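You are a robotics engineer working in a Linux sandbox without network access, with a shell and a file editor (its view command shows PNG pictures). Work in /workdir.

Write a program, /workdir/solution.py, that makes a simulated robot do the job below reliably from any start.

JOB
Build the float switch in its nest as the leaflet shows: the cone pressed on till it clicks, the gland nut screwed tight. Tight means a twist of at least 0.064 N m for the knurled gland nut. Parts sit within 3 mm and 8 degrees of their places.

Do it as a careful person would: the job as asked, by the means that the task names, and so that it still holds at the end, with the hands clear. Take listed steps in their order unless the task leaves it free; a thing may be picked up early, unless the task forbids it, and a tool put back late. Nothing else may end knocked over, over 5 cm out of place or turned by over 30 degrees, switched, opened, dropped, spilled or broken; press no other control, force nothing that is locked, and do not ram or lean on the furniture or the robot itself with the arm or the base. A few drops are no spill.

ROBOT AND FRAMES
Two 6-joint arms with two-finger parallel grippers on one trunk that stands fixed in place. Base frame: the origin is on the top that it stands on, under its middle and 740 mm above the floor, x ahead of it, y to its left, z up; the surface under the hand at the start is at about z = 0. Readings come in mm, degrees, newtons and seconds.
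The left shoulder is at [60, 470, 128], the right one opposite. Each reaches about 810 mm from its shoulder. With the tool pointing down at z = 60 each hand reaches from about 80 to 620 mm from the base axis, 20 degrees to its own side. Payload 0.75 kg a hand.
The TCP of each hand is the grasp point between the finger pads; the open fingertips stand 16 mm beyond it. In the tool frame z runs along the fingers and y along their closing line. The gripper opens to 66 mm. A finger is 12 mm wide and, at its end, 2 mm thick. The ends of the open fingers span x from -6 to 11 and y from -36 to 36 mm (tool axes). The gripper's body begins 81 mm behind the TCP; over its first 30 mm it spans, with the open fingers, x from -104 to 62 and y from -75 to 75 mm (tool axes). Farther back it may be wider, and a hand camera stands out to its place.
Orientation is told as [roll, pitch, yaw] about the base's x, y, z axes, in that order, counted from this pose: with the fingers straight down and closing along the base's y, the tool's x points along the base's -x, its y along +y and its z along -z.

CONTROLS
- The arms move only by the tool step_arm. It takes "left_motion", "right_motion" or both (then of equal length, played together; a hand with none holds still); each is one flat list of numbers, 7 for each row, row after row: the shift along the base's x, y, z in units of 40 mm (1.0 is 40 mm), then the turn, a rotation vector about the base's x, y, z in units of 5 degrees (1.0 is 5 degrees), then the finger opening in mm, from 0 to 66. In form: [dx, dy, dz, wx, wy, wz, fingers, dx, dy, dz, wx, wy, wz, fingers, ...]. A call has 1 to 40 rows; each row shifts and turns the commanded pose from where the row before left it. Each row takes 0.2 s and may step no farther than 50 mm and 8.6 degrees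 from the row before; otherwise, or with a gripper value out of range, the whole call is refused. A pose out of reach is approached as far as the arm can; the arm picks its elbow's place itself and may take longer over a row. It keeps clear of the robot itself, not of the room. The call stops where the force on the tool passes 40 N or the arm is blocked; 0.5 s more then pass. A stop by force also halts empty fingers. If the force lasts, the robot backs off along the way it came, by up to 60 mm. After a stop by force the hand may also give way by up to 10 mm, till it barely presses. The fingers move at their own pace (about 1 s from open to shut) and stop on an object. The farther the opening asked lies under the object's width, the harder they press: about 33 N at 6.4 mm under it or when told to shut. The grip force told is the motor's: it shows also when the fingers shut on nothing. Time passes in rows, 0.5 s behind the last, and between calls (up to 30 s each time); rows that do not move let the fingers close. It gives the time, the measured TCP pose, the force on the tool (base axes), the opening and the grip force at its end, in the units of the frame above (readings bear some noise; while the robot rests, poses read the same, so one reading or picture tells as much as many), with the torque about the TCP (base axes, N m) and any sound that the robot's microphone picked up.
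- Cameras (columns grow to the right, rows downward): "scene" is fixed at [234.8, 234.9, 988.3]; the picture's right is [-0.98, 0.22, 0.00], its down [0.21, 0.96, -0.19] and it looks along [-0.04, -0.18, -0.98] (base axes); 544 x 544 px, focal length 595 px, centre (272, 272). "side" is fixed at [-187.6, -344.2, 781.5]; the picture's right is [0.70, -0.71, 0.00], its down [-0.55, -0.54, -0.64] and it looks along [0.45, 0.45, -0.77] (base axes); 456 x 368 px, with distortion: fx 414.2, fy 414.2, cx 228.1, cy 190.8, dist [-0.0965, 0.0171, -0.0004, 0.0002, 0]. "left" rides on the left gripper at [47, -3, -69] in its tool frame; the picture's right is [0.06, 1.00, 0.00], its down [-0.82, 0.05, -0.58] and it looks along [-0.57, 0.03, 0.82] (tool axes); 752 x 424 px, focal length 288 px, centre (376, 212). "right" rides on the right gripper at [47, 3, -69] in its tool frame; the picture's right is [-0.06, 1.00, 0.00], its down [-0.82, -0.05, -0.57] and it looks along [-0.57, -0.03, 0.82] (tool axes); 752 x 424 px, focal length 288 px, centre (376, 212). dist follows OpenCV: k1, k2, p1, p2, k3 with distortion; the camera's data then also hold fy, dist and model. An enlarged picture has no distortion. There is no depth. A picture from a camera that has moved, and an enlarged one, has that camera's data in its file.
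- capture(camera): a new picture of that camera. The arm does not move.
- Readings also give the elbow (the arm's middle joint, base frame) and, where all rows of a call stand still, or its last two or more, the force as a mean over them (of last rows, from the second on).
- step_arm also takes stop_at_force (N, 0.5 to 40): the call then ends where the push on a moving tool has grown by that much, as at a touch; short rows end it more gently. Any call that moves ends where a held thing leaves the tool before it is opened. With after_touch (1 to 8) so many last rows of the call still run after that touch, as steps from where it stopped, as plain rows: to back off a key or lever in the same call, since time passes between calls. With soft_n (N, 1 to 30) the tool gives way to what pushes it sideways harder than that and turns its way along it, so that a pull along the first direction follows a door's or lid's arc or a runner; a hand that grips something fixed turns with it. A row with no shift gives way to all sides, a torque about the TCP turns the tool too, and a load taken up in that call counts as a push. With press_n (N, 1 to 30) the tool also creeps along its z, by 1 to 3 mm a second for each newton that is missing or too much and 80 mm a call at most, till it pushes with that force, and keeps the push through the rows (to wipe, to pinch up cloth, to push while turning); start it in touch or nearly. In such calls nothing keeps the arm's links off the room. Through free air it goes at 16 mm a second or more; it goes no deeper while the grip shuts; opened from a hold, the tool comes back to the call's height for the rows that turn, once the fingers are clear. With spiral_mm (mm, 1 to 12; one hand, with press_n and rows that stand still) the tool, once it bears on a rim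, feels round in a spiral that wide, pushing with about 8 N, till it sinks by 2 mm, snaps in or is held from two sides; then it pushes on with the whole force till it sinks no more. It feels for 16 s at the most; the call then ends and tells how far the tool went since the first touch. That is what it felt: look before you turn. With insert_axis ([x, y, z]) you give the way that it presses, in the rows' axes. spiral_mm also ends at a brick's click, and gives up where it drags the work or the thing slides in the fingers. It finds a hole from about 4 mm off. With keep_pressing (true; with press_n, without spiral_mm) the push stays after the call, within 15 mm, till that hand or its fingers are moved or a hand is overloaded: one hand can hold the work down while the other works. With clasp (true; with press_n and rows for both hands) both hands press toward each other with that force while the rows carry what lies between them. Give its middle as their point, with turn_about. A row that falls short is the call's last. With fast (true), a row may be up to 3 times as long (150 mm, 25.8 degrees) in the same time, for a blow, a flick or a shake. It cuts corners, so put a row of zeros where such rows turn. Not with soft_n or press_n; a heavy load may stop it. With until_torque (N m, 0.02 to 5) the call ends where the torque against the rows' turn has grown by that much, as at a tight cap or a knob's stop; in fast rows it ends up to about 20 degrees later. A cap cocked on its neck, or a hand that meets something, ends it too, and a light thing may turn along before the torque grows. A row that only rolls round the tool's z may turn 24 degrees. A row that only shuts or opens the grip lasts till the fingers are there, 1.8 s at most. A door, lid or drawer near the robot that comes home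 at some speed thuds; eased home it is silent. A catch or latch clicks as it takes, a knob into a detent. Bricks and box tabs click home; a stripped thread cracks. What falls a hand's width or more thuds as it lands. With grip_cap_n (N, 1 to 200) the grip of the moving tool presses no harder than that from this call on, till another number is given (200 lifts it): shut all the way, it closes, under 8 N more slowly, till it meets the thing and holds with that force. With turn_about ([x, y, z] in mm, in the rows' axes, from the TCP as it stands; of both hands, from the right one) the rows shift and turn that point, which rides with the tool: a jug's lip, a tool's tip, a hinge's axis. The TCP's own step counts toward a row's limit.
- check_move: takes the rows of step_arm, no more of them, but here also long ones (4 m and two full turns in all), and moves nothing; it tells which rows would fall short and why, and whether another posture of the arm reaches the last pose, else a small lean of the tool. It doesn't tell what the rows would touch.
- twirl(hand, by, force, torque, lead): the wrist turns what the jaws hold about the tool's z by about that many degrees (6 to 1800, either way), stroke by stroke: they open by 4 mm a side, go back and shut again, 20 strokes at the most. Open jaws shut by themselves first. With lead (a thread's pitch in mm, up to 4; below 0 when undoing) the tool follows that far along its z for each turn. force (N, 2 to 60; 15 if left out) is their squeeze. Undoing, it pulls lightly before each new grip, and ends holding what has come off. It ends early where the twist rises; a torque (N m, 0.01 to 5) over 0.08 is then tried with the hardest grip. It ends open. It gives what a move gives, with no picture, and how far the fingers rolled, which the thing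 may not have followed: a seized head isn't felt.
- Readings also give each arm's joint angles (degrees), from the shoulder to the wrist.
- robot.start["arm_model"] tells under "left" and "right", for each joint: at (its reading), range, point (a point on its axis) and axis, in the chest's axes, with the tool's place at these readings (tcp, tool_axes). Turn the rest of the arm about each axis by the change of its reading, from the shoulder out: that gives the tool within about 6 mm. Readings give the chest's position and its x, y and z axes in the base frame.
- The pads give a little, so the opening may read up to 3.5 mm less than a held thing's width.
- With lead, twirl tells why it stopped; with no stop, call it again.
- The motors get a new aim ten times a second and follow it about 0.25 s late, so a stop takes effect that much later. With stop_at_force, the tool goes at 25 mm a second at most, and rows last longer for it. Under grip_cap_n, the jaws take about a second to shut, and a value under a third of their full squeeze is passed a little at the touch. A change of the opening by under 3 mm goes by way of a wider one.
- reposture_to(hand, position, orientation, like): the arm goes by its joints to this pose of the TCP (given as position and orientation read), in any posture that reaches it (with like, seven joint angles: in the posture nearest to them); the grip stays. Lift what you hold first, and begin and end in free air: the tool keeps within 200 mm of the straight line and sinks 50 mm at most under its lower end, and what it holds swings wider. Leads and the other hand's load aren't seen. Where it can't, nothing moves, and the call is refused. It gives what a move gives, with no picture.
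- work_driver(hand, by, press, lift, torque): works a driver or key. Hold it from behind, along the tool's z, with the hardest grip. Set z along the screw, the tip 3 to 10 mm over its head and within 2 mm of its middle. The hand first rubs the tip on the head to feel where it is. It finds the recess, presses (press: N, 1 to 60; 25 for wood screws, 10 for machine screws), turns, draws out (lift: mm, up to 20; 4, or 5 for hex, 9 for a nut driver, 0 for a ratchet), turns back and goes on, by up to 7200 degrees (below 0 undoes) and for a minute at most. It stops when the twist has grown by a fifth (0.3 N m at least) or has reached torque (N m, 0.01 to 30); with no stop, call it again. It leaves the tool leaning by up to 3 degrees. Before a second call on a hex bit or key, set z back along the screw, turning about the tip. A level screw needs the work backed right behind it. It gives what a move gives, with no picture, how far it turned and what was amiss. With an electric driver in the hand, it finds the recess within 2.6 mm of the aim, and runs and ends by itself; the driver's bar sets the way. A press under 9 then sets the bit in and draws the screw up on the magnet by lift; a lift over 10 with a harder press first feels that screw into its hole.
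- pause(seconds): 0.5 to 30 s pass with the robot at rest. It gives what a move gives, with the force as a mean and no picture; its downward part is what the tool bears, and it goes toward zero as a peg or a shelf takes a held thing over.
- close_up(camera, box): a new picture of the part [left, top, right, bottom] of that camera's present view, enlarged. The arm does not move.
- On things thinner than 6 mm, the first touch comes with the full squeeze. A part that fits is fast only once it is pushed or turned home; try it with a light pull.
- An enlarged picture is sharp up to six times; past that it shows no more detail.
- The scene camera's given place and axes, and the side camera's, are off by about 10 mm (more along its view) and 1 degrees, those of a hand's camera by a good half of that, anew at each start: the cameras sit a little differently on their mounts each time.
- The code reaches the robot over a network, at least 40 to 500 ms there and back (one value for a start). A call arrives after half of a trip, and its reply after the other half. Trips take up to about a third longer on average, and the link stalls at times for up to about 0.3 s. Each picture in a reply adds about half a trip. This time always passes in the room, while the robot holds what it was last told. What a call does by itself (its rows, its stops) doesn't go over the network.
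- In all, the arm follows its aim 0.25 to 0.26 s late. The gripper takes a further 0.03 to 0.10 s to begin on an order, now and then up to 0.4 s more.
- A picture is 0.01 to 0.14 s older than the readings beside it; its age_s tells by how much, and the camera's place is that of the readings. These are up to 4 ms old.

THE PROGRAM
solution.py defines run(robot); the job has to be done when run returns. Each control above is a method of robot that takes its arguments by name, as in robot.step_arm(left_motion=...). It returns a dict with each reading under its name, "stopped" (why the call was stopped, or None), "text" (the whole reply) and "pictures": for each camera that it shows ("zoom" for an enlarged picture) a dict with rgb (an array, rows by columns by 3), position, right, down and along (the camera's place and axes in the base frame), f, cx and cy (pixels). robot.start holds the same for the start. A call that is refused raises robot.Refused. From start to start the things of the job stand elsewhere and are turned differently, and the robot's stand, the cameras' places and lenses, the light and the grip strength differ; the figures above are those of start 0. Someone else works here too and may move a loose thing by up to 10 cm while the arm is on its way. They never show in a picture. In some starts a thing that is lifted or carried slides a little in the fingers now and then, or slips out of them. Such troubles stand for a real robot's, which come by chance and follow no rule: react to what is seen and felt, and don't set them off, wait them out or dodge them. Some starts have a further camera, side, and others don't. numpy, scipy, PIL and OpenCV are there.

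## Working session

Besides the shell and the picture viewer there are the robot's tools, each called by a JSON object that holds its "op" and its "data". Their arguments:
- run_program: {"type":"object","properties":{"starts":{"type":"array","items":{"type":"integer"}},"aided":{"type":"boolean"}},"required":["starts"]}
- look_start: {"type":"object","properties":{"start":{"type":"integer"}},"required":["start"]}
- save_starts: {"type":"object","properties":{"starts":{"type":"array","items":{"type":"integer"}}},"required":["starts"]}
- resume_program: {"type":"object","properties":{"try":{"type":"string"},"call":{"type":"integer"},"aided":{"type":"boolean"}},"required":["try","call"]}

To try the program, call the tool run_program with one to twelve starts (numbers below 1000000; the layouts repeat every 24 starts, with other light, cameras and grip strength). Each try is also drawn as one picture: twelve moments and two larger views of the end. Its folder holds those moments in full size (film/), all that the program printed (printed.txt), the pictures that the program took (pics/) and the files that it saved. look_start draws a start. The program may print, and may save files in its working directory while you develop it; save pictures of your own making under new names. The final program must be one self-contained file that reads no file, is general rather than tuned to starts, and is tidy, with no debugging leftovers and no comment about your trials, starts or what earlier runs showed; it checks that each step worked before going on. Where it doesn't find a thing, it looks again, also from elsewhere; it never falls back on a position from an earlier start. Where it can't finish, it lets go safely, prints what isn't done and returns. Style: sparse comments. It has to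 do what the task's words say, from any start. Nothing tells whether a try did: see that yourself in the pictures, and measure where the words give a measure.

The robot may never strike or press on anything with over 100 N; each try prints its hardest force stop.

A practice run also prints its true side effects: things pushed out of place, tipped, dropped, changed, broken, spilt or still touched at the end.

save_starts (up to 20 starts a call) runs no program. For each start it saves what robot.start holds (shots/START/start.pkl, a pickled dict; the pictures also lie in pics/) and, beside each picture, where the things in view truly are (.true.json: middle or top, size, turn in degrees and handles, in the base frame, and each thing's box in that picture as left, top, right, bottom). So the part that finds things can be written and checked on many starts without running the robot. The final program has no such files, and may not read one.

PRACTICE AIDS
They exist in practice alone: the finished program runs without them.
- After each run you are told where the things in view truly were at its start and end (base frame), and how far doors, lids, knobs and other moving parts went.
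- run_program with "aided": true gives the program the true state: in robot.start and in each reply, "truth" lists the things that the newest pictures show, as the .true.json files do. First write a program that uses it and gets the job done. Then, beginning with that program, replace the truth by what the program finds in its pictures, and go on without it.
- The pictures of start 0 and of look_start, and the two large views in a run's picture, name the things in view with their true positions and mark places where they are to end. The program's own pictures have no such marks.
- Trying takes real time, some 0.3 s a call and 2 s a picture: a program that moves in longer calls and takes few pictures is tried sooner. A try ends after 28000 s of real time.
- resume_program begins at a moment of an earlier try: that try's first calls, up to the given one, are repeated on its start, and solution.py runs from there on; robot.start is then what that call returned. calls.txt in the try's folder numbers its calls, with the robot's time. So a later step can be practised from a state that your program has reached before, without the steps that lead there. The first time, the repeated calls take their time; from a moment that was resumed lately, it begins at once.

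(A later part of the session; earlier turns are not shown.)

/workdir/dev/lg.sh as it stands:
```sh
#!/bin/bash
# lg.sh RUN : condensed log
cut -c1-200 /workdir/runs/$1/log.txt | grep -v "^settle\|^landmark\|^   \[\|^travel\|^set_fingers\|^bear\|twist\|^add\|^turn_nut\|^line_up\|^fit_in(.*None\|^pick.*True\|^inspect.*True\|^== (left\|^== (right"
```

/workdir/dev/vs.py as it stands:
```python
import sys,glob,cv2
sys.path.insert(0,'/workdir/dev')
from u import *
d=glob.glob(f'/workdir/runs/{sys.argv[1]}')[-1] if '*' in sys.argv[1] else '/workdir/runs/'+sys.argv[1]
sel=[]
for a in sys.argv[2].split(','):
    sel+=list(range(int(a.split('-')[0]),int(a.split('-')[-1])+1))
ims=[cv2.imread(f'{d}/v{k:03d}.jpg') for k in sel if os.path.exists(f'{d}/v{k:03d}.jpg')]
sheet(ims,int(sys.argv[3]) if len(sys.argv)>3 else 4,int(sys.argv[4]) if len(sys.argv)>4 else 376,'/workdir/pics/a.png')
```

```bash
cd /workdir && grep -h -o "stopped[^]]*" runs/0[0-2]*/log.txt runs/0[0-2]*/printed.txt | sed 's/row [0-9]*/row N/' | sort | uniq -c | sort -rn | head; grep -l "stopped" runs/0[0-2]*/log.txt; grep -h -B2 -A4 "stopped" runs/02[01]*/log.txt runs/019*/log.txt | cut -c1-260 | head -40; grep -h "gripper_force\|grip" runs/02[01]*/log.txt | head -3
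```

```text
      1 stopped: the twist at the wrist rose to the torque asked for [ -0.03   3.62  14.15   4.03   0.11 156.52
      1 stopped': None, 'text': 'left hand would fall short: row N (row 1: the arm is stretched; short by 68.0 mm and 0.0 degrees; no clear posture reaches the last pose from here; it does with the tool turned by [-30.0, 0.0, 0.0
      1 stopped', 'text', 'clock', 'left_position', 'left_orientation', 'left_force', 'left_mean force', 'left_moment', 'left_finger_gap', 'left_gripper_force', 'left_joint angles', 'left_elbow', 'right_position', 'right_orientation', 'right_force', 'right_mean force', 'right_moment', 'right_finger_gap', 'right_gripper_force', 'right_joint angles', 'right_elbow', "left joints allow a turn about the tool's z of", 'chest position', 'chest axes', 'truth', 'pictures'
      1 stopped in row N (left hand): the torque grew by the amount asked; the commanded pose is now the measured one'
      1 stopped in row N (left hand): the force on the tool changed by as much as was asked; the commanded pose now lies on the row's line, as far along as the tool got"
runs/014_start23/log.txt
runs/020_start23/log.txt
runs/025_start15/log.txt
roll   t690 p [145.44  67.06 150.63] tilt [-0.21 -0.2 ] q6 -154.5 lag [ 0.1   0.77 -0.13  0.09 -0.42 -0.24] F [-0.8  1.7 -2.1] Mz -0.02 gap 33.5 
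shut   t692 p [145.15  66.87 150.84] tilt [-0.21 -0.17] q6 -155.1 lag [ 0.15  0.8  -0.04  0.08 -0.5   0.31] F [-0.9  0.5 -2.2] Mz -0.01 gap 0.0 
touch  t695 p [144.95  67.4  138.48] tilt [-0.26 -0.05] q6 -155.0 lag [0. 0. 0. 0. 0. 0.] F [-2.1  5.2 -1.6] Mz 0.01 gap 0.0 ["stopped in row 9 (left hand): the force on the tool changed by as much as was asked; the commanded pose now lies on the row's line, a
rest   t696 p [145.07  69.7  138.7 ] tilt [-0.3   0.68] q6 -155.0 lag [-0.03  0.04  0.1  -0.12 -0.77 -0.04] F [-1.4  3.7 -1.5] Mz -0.02 gap 0.0 
up     t698 p [145.38  67.93 164.38] tilt [-0.28  0.96] q6 -154.9 lag [ 0.02  1.56 -0.13 -0.19 -0.39 -0.07] F [-0.6  1.6 -6.4] Mz -0.01 gap 0.0 
roll   t701 p [143.82  68.38 168.22] tilt [-0.95  1.21] q6 -64.8 lag [-0.08  0.69  0.9   0.41 -1.51 -0.23] F [-2.6 10.1 -5.1] Mz 0.02 gap 0.0 
roll   t703 p [145.38  69.3  169.67] tilt [-0.68  1.57] q6 24.8 lag [-0.15  0.74  1.25  0.07 -2.1   0.15] F [-1.7 11.7 -4.5] Mz 0.04 gap 0.0 
```

```bash
cd /workdir && for s in 4 11 20; do echo "=== $s"; dev/lg.sh 025_start$s | grep -v "^choose\|^==\|^survey\|^practise"; grep "^bear(14\|^bear(20" runs/025_start$s/log.txt | cut -c1-90;  grep "twist" runs/025_start$s/log.txt | awk '{printf "%s ",$2}'; echo; done
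```

```text
=== 4
pick(ball, False) -> False gap 18.1 offsets [ 0.28  0.86  0.5  -3.22 -1.69  1.  ] #31(+18) t61
set_down(left) -> None  #38(+7) t74
insert(right, [99.63 17.68  8.19]) -> True gap 51.0 F [1.  6.6 9.9] foot [100.17  17.11   9.  ] tilt [0.14 0.28] #80(+5) t158
insert(left, [100.24  16.45  12.67]) -> True gap 26.2 F [ 0.5 -2.6 10.1] foot [100.14  16.68  12.59] tilt [-0.17 -0.23] #107(+4) t209
insert(left, [99.22 17.4  12.01]) -> False gap 18.1 F [-0.4  7.3  0.7] foot [100.16  15.5   63.99] tilt [0.03 0.27] #130(+1) t249
insert(left, [99.58 17.32 12.09]) -> True gap 18.1 F [-0.7  9.8 -1.1] foot [99.24 16.96 61.28] tilt [ 0.01 -0.24] #137(+1) t258
insert(right, [101.06  17.34  55.38]) -> True gap 36.7 F [ 0.4  1.4 -2.2] foot [100.88  16.3   54.27] tilt [0.27 0.03] #165(+6) t308
insert(left, [100.65  17.2   42.53]) -> True gap 58.9 F [ 0.7 -2.1  8.8] foot [100.49  16.19  41.95] tilt [-0.3  -0.13] #195(+4) t364
   >> 220 ['heard: snap']
insert(right, [100.28  17.15  49.99]) -> True gap 13.8 F [ 1.2  4.7 10.8] foot [100.13  17.61  50.95] tilt [0.19 0.27] #221(+3) t414
insert(left, [ 99.46  15.85 101.24]) -> True gap 23.5 F [ 1.  -2.5  8.6] foot [ 99.66  15.54 110.05] tilt [0.01 0.33] #257(+8) t476
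tighten() -> None  #371(+110) t700
back_off() -> None  #372(+1) t702
bear(14) -> True z 128.7 F [ 0.5 -1.5 20.5] Mz -0.03 q6 -156 lag [ 0.27 -1.59  2.17 -0.38 
bear(14, 3.84) -> True z 127.4 F [ 0.3  0.6 17.4] Mz 0.02 q6 65 lag [-0.03 -2.03  1.23  0.
bear(14) -> True z 127.6 F [ -0.7 -13.2  22.7] Mz 0.03 q6 -156 lag [ 0.32 -1.72  1.63 -0.0
bear(14, 3.84) -> True z 126.5 F [-0.2  4.8 13.6] Mz 0.07 q6 64 lag [ 0.03 -1.96  1.03  0.
bear(14) -> True z 126.2 F [  1.4 -10.3  21.3] Mz 0.05 q6 -156 lag [ 0.2  -1.32  1.99 -0.2
bear(14, 3.84) -> True z 125.2 F [ 1.2  4.  12. ] Mz 0.07 q6 65 lag [-0.29 -1.76  1.1   0.
bear(14) -> True z 124.6 F [  1.  -11.4  23.2] Mz 0.02 q6 -156 lag [ 0.22 -1.61  1.9  -0.3
bear(14, 3.84) -> True z 123.3 F [ 1.4 -4.9 20.2] Mz 0.01 q6 65 lag [-0.1  -1.81  1.35  0.
bear(14) -> True z 123.3 F [ 0.1 -6.  24.4] Mz 0.0 q6 -156 lag [ 0.16 -1.67  2.15 -0.25 -1
bear(14, 3.84) -> True z 121.7 F [  1.6 -12.1  25. ] Mz 0.06 q6 64 lag [-0.17 -2.05  1.23 
bear(14) -> True z 121.9 F [-0.8 -1.7 19.1] Mz 0.0 q6 -156 lag [ 0.22 -1.64  2.13 -0.38 -1
bear(14, 3.84) -> True z 120.7 F [-0.3  0.3 18.2] Mz 0.07 q6 64 lag [-0.18 -1.99  1.34  0.
bear(14) -> True z 123.3 F [  1.9 -12.8  27.3] Mz 0.0 q6 -156 lag [ 0.22 -1.85  2.07 -0.32
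bear(14, 3.84) -> True z 121.1 F [ 0.8  0.  18.1] Mz 0.06 q6 64 lag [-0.06 -2.14  1.2   0.
bear(14) -> True z 123.6 F [  2.8 -10.9  22. ] Mz 0.04 q6 -156 lag [ 0.11 -1.39  2.01 -0.3
bear(14, 3.84) -> True z 123.1 F [ 0.9 -1.4 15.6] Mz 0.04 q6 64 lag [-0.06 -1.93  1.07 -0.
bear(14) -> True z 121.5 F [ 0.  -2.6 19.9] Mz 0.03 q6 -156 lag [ 0.28 -1.61  2.01 -0.17 -
bear(14, 3.84) -> True z 120.4 F [ 0.6 -9.8 24.1] Mz 0.07 q6 64 lag [ 0.01 -1.73  1.59  0.
bear(14) -> True z 119.3 F [ 0.  -4.5 22.5] Mz -0.03 q6 -156 lag [ 0.37 -1.67  1.94 -0.12 
bear(14, 1.27) -> True z 119.0 F [-1.1 -4.2 22.5] Mz 0.11 q6 -84 lag [ 0.49 -1.75  1.76 -0
bear(20) -> True z 118.0 F [-0.5 -6.9 27.7] Mz 0.02 q6 -83 lag [ 0.47 -2.39  1.91 -0.28 -1
0.08 0.06 0.06 0.09 0.05 0.11 0.07 0.03 0.13 0.14 0.07 0.11 0.1 0.13 0.1 0.15 0.17 0.1 0.15 0.14 0.2 0.15 0.2 
=== 11
insert(right, [225.1   85.01   7.65]) -> True gap 50.9 F [-0.9 -3.8  4. ] foot [225.94  84.06   8.58] tilt [-0.13  0.57] #63(+5) t94
insert(left, [226.73  81.78  12.51]) -> True gap 27.0 F [ 0.9 -1.7 11.3] foot [226.34  83.    11.99] tilt [-0.09 -0.31] #105(+4) t168
insert(right, [227.13  83.1   12.36]) -> True gap 18.2 F [ -8.  -18.2  -1.9] foot [227.63  82.74  62.48] tilt [0.4  0.04] #126(+1) t204
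insert(right, [226.34  83.13  55.54]) -> True gap 36.5 F [ 6.6 22.3  1.1] foot [226.33  82.62  54.86] tilt [-0.37  0.22] #167(+6) t268
insert(left, [225.22  81.53  42.19]) -> True gap 58.5 F [-3.3  3.4 -0.9] foot [225.21  82.88  42.49] tilt [-0.51 -0.05] #199(+5) t320
   >> 230 ['heard: snap']
insert(left, [225.89  82.43  49.52]) -> True gap 13.7 F [-2.5  4.4 -0.9] foot [225.68  82.83  50.41] tilt [-0.02 -0.04] #232(+6) t365
insert(left, [225.83  82.66 100.15]) -> True gap 23.6 F [-2.7  5.7  1. ] foot [225.96  83.06 109.23] tilt [-0.17  0.4 ] #262(+8) t403
tighten() -> None  #353(+87) t549
back_off() -> None  #354(+1) t550
bear(14) -> True z 128.2 F [  3.9 -10.3  22.9] Mz 0.07 q6 -151 lag [ 0.48 -1.48  1.8  -0.3
bear(14, 5.41) -> True z 126.3 F [-0.7  0.1 14.7] Mz 0.11 q6 159 lag [ 0.24 -1.31  1.66  0
bear(14) -> True z 126.5 F [ 3.7 -9.4 22.9] Mz 0.05 q6 -151 lag [ 0.44 -1.33  1.97 -0.63 -
bear(14, 5.41) -> True z 124.7 F [-0.7  1.9 13.4] Mz 0.08 q6 159 lag [ 0.18 -1.41  1.49  0
bear(14) -> True z 126.2 F [ 4.8 -8.8 22.7] Mz 0.06 q6 -151 lag [ 0.34 -1.35  1.87 -0.43 -
bear(14, 5.40) -> True z 124.1 F [-2.7  3.6 13.2] Mz 0.05 q6 159 lag [ 0.16 -1.37  1.42  0
bear(14) -> True z 124.7 F [ 5.1 -9.1 20.9] Mz 0.05 q6 -151 lag [ 0.36 -1.3   1.66 -0.58 -
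bear(14, 5.40) -> True z 121.0 F [-2.3  3.5 10.4] Mz 0.03 q6 159 lag [ 0.24 -0.9   1.48  0
bear(14) -> True z 123.0 F [ 3.6 -8.6 18.9] Mz 0.07 q6 -151 lag [ 0.42 -1.14  1.55 -0.63 -
bear(14, 5.41) -> True z 121.4 F [-1.6  4.  10.2] Mz 0.06 q6 159 lag [ 0.16 -1.03  1.36  0
bear(14) -> True z 123.1 F [ 2.4 -3.5 15.4] Mz 0.02 q6 -151 lag [ 0.4  -1.1   1.64 -0.58 -
bear(14, 5.40) -> True z 121.5 F [-0.6 -0.4 11.9] Mz 0.03 q6 159 lag [ 0.21 -1.01  1.42  0
bear(14) -> True z 120.0 F [ 2.8 -3.2 19.7] Mz 0.06 q6 -151 lag [ 0.34 -1.55  1.69 -0.55 -
bear(14, 3.45) -> True z 119.1 F [-0.2  0.5 15.6] Mz 0.05 q6 47 lag [-0.07 -2.07  0.75  0.
bear(20) -> True z 119.0 F [ 1.3 -3.6 21.2] Mz 0.08 q6 47 lag [-0.03 -2.55  1.27  0.71 -0.
0.07 0.1 0.08 0.07 0.06 0.08 0.09 0.07 0.09 0.04 0.08 0.06 0.02 0.06 0.02 0.0 0.01 0.02 0.03 0.03 0.09 0.04 0.09 0.07 0.12 0.08 0.13 0.15 0.17 0.19 0.23 
=== 20
   >> 2 ['the right upper arm leant on something, up to 19 N']
   >> 3 ['the right upper arm leant on something, up to 18 N']
insert(left, [196.6  128.17   8.29]) -> True gap 51.3 F [ 2.5 -1.6  4.6] foot [196.94 127.43   9.34] tilt [-0.17  0.2 ] #63(+9) t84
insert(left, [197.07 127.65  12.54]) -> True gap 26.3 F [ 1.1 -1.1  4.8] foot [196.55 127.55  12.56] tilt [-0.14  0.03] #85(+4) t116
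insert(left, [196.69 127.95  12.14]) -> True gap 18.2 F [-1.2  7.8  0.4] foot [196.72 128.54  60.16] tilt [ 0.22 -0.83] #107(+1) t152
insert(left, [197.52 127.5   55.41]) -> True gap 36.5 F [  4.9 -10.6  -0.7] foot [197.38 127.43  55.53] tilt [0.1  0.01] #134(+6) t190
insert(left, [197.62 127.75  42.19]) -> True gap 58.7 F [ 0.1 -2.  12.4] foot [196.86 129.05  42.59] tilt [0.39 0.19] #163(+4) t232
pick(cone, False) -> False gap 13.7 offsets [ 0.51  0.19  0.38 -2.76  1.74  1.93] #189(+22) t303
pick(cone) -> False gap 13.7 offsets [ 0.51  0.19  0.38 -2.76  1.74  1.93] #189(+22) t303
set_down(right) FAILED there is no room to set the cone down #190 t303
!! Mishap: there is no room to set the cone down. Trying again.
set_down(right) FAILED there is no room to set the cone down #192 t306
back_off() FAILED there is no room to set the cone down #192 t306
!! Mishap: there is no room to set the cone down. Trying again.
set_down(right) -> None  #202(+9) t331
back_off() -> None  #202(+10) t331
   >> 236 ['heard: snap']
insert(left, [194.55 126.9   49.46]) -> True gap 13.7 F [ 2.8 -7.6  0.7] foot [194.72 126.3   51.37] tilt [-0.04 -0.01] #237(+4) t385
insert(left, [194.54 125.64 100.3 ]) -> True gap 23.8 F [ 1.4 -4.2 15.3] foot [195.37 124.38 109.34] tilt [0.02 0.32] #268(+8) t430
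tighten() -> None  #376(+104) t608
back_off() -> None  #377(+1) t610
bear(14) -> True z 129.1 F [ 1.8 -6.7 20.9] Mz -0.03 q6 -155 lag [ 0.82 -1.27  2.01 -0.14 
bear(14, 5.41) -> True z 127.6 F [-0.7  1.8 12.7] Mz 0.07 q6 156 lag [ 0.55 -1.52  1.37  0
bear(14) -> True z 126.2 F [ 3.7 -6.1 21.8] Mz 0.0 q6 -155 lag [ 0.77 -1.16  2.14 -0.39 -2
bear(14, 5.41) -> True z 124.3 F [ 0.2  1.9 12.7] Mz 0.03 q6 156 lag [ 0.39 -1.36  1.48  0
bear(14) -> True z 125.5 F [ 3.1 -7.  18.8] Mz 0.01 q6 -155 lag [ 0.65 -1.37  1.72 -0.24 -
bear(14, 5.41) -> True z 124.2 F [ 0.2  2.2 11.9] Mz 0.07 q6 155 lag [ 0.59 -1.33  1.5  -0
bear(14) -> True z 125.5 F [-1.7  3.1 15. ] Mz 0.04 q6 -155 lag [ 0.8  -1.37  2.05 -0.09 -
bear(14, 5.41) -> True z 123.2 F [-1.9  1.3 12. ] Mz 0.07 q6 156 lag [ 0.51 -1.42  1.52  0
bear(14) -> True z 123.6 F [ 0.8 -2.9 16.4] Mz 0.01 q6 -155 lag [ 0.85 -1.34  1.82 -0.07 -
bear(14, 5.41) -> True z 121.6 F [-1.2 -0.3 12.6] Mz 0.02 q6 155 lag [ 0.66 -1.34  1.41  0
bear(14) -> True z 121.6 F [ 2.3 -5.5 21.5] Mz -0.03 q6 -155 lag [ 0.77 -1.4   1.93 -0.19 
bear(14, 5.41) -> True z 118.9 F [ 0.1 -0.1 14.3] Mz 0.07 q6 155 lag [ 0.5  -1.26  1.56  0
bear(14) -> True z 121.4 F [ 1.  -5.2 21.9] Mz -0.01 q6 -154 lag [ 0.73 -1.25  2.37 -0.1  
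bear(14, 3.38) -> True z 119.0 F [ 1.  -4.2 18.1] Mz 0.02 q6 39 lag [ 0.57 -1.51  1.54  0.
bear(20) -> True z 118.5 F [ 2.3 -6.5 23.4] Mz 0.03 q6 39 lag [ 0.52 -2.05  1.79  0.38 -0.
0.06 0.03 0.08 0.04 0.06 0.08 0.02 0.09 0.08 0.1 0.05 0.03 0.09 0.08 0.07 0.06 0.07 0.13 0.09 0.01 0.05 0.06 0.12 0.05 0.06 0.11 0.13 0.15 0.14 0.14 0.13 0.14 0.22 0.22 
```

```bash
cd /workdir && ls runs/025_start20/state* runs/025_start15/state* | tr '\n' ' '; sed -n '/^== (carrier)/,/^== (cone)/p' runs/025_start15/log.txt | cut -c1-180 | grep -v "^landmark\|^travel\|^settle"; head -12 runs/025_start20/log.txt | cut -c1-200; python3 dev/vs.py 025_start15 40,41,42,44 2 900
```

```text
runs/025_start15/state_100.pkl runs/025_start15/state_120.pkl runs/025_start15/state_132.pkl runs/025_start15/state_14.pkl runs/025_start15/state_147.pkl runs/025_start15/state_168.pkl runs/025_start15/state_188.pkl runs/025_start15/state_198.pkl runs/025_start15/state_220.pkl runs/025_start15/state_229.pkl runs/025_start15/state_266.pkl runs/025_start15/state_32.pkl runs/025_start15/state_53.pkl runs/025_start15/state_64.pkl runs/025_start15/state_88.pkl runs/025_start20/state_111.pkl runs/025_start20/state_120.pkl runs/025_start20/state_138.pkl runs/025_start20/state_149.pkl runs/025_start20/state_167.pkl runs/025_start20/state_202.pkl runs/025_start20/state_215.pkl runs/025_start20/state_24.pkl runs/025_start20/state_241.pkl runs/025_start20/state_250.pkl runs/025_start20/state_272.pkl runs/025_start20/state_42.pkl runs/025_start20/state_67.pkl runs/025_start20/state_76.pkl runs/025_start20/state_89.pkl runs/025_start20/state_98.pkl == (carrier) #120 t189
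choose(carrier, [231.12  55.89   0.  ], True) -> ((right, 3.67, 0.00), 23.75)  #120(+0) t189
   [38] carrier sup 0.74 n 189 loc 0.79 at [230.28  56.77   1.68] tilt [0.14 0.1 ] yaw 109
   [39] carrier sup 0.73 n 279 loc 0.80 at [230.75  56.77   1.33] tilt [0.02 0.28] yaw 109
set_fingers(0) -> None gap 36.6 F [-3.2 -8.6  1.1] z 20.5 #131(+1) t210
pick(carrier) -> True gap 36.6 offsets [-0.24  0.23  0.09  1.95 -0.33 -1.18] #132(+12) t211
== (right) #132 t211
   [40] carrier sup 0.62 n 217 loc 0.00 at [-0.28  0.07 20.  ] tilt [ 0.18 -0.53] yaw -79
   [40] guide sup 0.57 n 54 loc 0.00 at [154.8   15.62  12.1 ] tilt [-0.03 -0.01] yaw 50
   [40] cup sup 0.82 n 297 loc 0.00 at [154.44  16.17   8.11] tilt [-0.23  0.11] yaw 50
   [41] carrier sup 0.60 n 215 loc 0.00 at [-0.22  0.09 19.94] tilt [ 0.07 -0.56] yaw -79
   [41] guide sup 0.00 n 0 loc 0.00 at [154.24  16.26  12.06] tilt [0. 0.] yaw 50
   [41] cup sup 0.82 n 285 loc 0.00 at [154.35  16.22   8.22] tilt [-0.24  0.12] yaw 50
line_up(right, [154.24  16.26  55.06]) -> [154.14  16.32  55.11] gap 36.6 F [ -2.6 -14.5  -2.6] foot [154.17  16.2   64.16] tilt [-0.25  0.68] #139(+5) t222
   [42] carrier sup 0.64 n 191 loc 0.00 at [-0.21  0.1  19.98] tilt [-0.03 -0.6 ] yaw -79
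insert(right, [154.14  16.32  55.11]) -> True gap 36.6 F [ 2.4 15.3  0.6] foot [154.44  16.05  53.68] tilt [0.11 0.36] #143(+4) t227
set_fingers(42.50) -> None gap 40.3 F [ 1.5  9.  -2.3] z 73.8 #144(+1) t229
   [43] guide sup 0.00 n 0 loc 0.00 at [154.12  16.19  12.  ] tilt [0. 0.] yaw 50
   [43] cup sup 0.87 n 371 loc 0.00 at [154.1   17.87   7.77] tilt [-0.08  0.07] yaw 50
   [44] carrier sup 0.93 n 178 loc 0.00 at [154.36  18.03  54.43] tilt [0.22 0.04] yaw 35
inspect(right, carrier) -> True  #147(+2) t233
fit_in(right) -> None  #147(+15) t233
add(carrier) -> None  #147(+27) t233
== (gasket) #147 t233
choose(gasket, [358.44 223.06   0.  ], True) -> ((left, 0.52, 0.42), 26.45)  #147(+0) t233
   [45] fingers sup 0.67 n 217 loc 0.00 at [-0.06 -0.01  0.22] tilt [-0.04  0.05] yaw -0
   [46] nest sup 0.70 n 161 loc 0.85 at [154.64   6.49   2.54] tilt [-0.3   1.05] yaw 47
   [47] nest sup 0.82 n 216 loc 0.69 at [155.71  18.39   3.95] tilt [-0.24  0.28] yaw 46
   [48] nest sup 0.67 n 291 loc 0.89 at [153.08  19.26  -4.47] tilt [ 0.18 -0.25] yaw 45
practise(left) -> None  #156(+8) t266
choose(gasket, [357.91 223.4    0.  ], True) -> ((left, 0.52, 0.42), 26.49)  #156(+0) t266
   [49] gasket sup 0.41 n 261 loc 0.85 at [358.27 221.1   -0.9 ] tilt [-0.01  0.07] yaw -4
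   [50] gasket sup 0.38 n 394 loc 0.86 at [359.01 221.4    0.02] tilt [ 0.04 -0.01] yaw -4
set_fingers(0) -> None gap 58.6 F [-5.9  2.8  1.7] z 17.7 #167(+1) t283
pick(gasket) -> True gap 58.6 offsets [ 0.78  0.59  0.8  -1.21  0.5   2.61] #168(+21) t285
== (left) #168 t285
   [51] gasket sup 0.50 n 517 loc 0.00 at [ 0.4  0.  18.7] tilt [25.81  0.12] yaw -143
   [51] cup sup 0.80 n 355 loc 0.00 at [155.35  18.01   8.93] tilt [0.03 0.19] yaw 50
   [52] gasket sup 0.53 n 522 loc 0.00 at [ 0.38 -0.07 19.79] tilt [26.62 -2.34] yaw -147
   [52] cup sup 0.79 n 361 loc 0.00 at [155.45  18.37   9.2 ] tilt [0.03 0.02] yaw 50
line_up(left, [155.38  18.18  42.67]) -> [155.47  18.39  42.8 ] gap 58.6 F [ 0.7 -1.6  3.7] foot [155.24  18.47  60.27] tilt [-0.12 -0.48] #178(+8) t300
bear(3) -> True z 60.3 F [ 0.1 -6.4  8.9] Mz -0.06 q6 -147 lag [ 0.55 -1.22  0.42 -1.5  -0.64  2.08] #182(+1) t306
bear(0) -> True z 60.3 F [-0.3 -1.7  1.2] Mz -0.04 q6 -148 lag [ 0.57 -0.03 -0.08 -2.25 -1.06  2.67] #183(+1) t308
   [53] gasket sup 0.52 n 100 loc 0.00 at [ 0.14  0.11 18.58] tilt [19.61  0.14] yaw -145
insert(left, [155.47  18.39  42.8 ]) -> True gap 58.6 F [-0.3 -1.7  1.2] foot [156.15  19.06  43.38] tilt [0.55 5.78] #184(+6) t308
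set_fingers(64.50) -> None gap 64.8 F [-1.2  2.7 -2.2] z 60.3 #185(+1) t309
   [54] cup sup 0.86 n 406 loc 0.00 at [156.77  16.84   9.85] tilt [0.23 0.07] yaw 50
   [55] gasket sup 0.54 n 268 loc 0.00 at [157.16  17.12  43.77] tilt [1.5 2.8] yaw 50
inspect(left, gasket) -> True  #188(+2) t317
fit_in(left) -> None  #188(+20) t317
add(gasket) -> None  #188(+41) t317
== (cone) #188 t317
   [1] mast sup 0.78 n 107 loc 0.00 at [ 2.76 -0.96  1.47] tilt [ 0.42 -0.07] yaw 0
   [2] fingers sup 0.84 n 150 loc 0.00 at [-3.06 -0.47 -3.34] tilt [-0.44  0.5 ] yaw 1
   [3] fingers sup 0.79 n 154 loc 0.00 at [ 4.63 -1.13  0.12] tilt [ 0.33 -0.03] yaw 0
   >> 2 ['the right upper arm leant on something, up to 19 N']
travel(left, [310.  470.2 280. ]) -> None miss [-0.7  0.8  0.5 -0.1  0.2  0.2] stance [ -0.18 250.7  279.5   -0.02  -0.2 ] #2(+1) t4
   >> 3 ['the right upper arm leant on something, up to 18 N']
travel(right, [ 310.  -469.8  280. ]) -> None miss [ -1.1   1.8 -11.5  -1.6  -0.2   0.1] stance [ -0.41 251.11 291.5    0.31   0.2 ] #3(+1) t10
   [4] nest sup 0.80 n 560 loc 0.57 at [195.   131.22   0.01] tilt [ 0.16 -0.74] yaw 46
   [5] cup sup 0.26 n 497 loc 0.88 at [-105.68  -43.3     2.92] tilt [0.08 0.05] yaw -0
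   [5] cone sup 0.86 n 242 loc 0.96 at [-106.27  -46.87    0.85] tilt [-0.22  0.24] yaw 0
   [6] cup sup 0.75 n 451 loc 0.96 at [391.63 399.69   1.07] tilt [-0.07  0.05] yaw -0
   [6] cone sup 0.48 n 219 loc 0.92 at [398.41 402.07   0.89] tilt [0.5  0.14] yaw -2
```

View /workdir/pics/a.png

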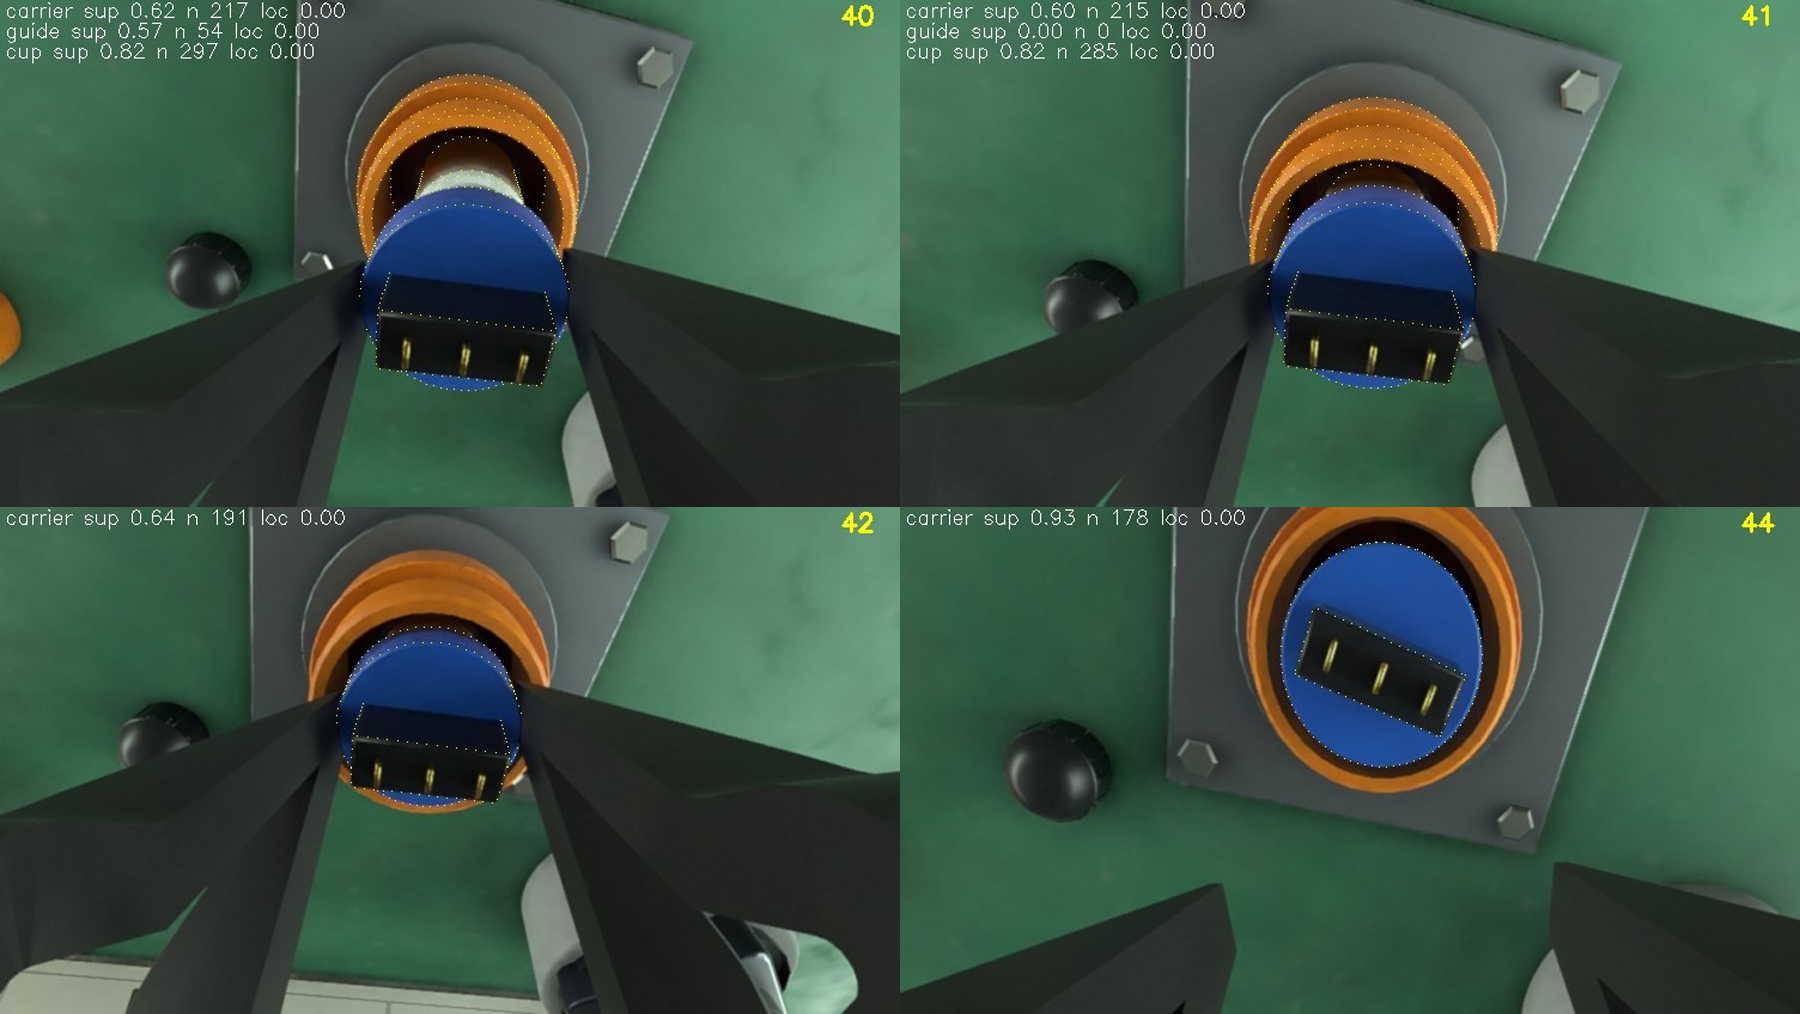

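```bash
cd /workdir; wc -l dev/*.py; ls runs | tail -20
```

```text
   210 dev/a_geom.py
    49 dev/b_models.py
     7 dev/build.py
   263 dev/c_fit.py
   166 dev/d_room.py
    17 dev/e1.py
    25 dev/e2.py
    21 dev/e3.py
    16 dev/e4.py
     8 dev/e5.py
    22 dev/e6.py
   147 dev/e_arm.py
     4 dev/ed.py
    80 dev/f_calibrate.py
   273 dev/g_bench.py
   474 dev/h_job.py
    25 dev/kin.py
    23 dev/lib.py
    15 dev/n1.py
    19 dev/n2.py
    22 dev/n3.py
    24 dev/n4.py
    35 dev/n5.py
    30 dev/n_base.py
    14 dev/n_lib.py
    11 dev/nl.py
    13 dev/t1.py
    16 dev/t10.py
    37 dev/t11.py
    12 dev/t12.py
    31 dev/t13.py
     8 dev/t14.py
    20 dev/t15.py
    24 dev/t16.py
    26 dev/t17.py
    14 dev/t18.py
     6 dev/t19.py
    12 dev/t2.py
    29 dev/t20.py
    47 dev/t3.py
    54 dev/t4.py
    20 dev/t5.py
    19 dev/t6.py
    35 dev/t7.py
    17 dev/t8.py
     7 dev/t9.py
    28 dev/u.py
     9 dev/vs.py
    34 dev/x_base.py
   103 dev/z_debug.py
  2621 total
012_start20
012_start4
012_start5
013_start11
014_start23
015_start23
016_start23
017_start23
018_start23
019_start23
020_start23
022_start23
022_start4
023_start23
023_start4
024_start23
025_start11
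025_start15
025_start20
025_start4
```

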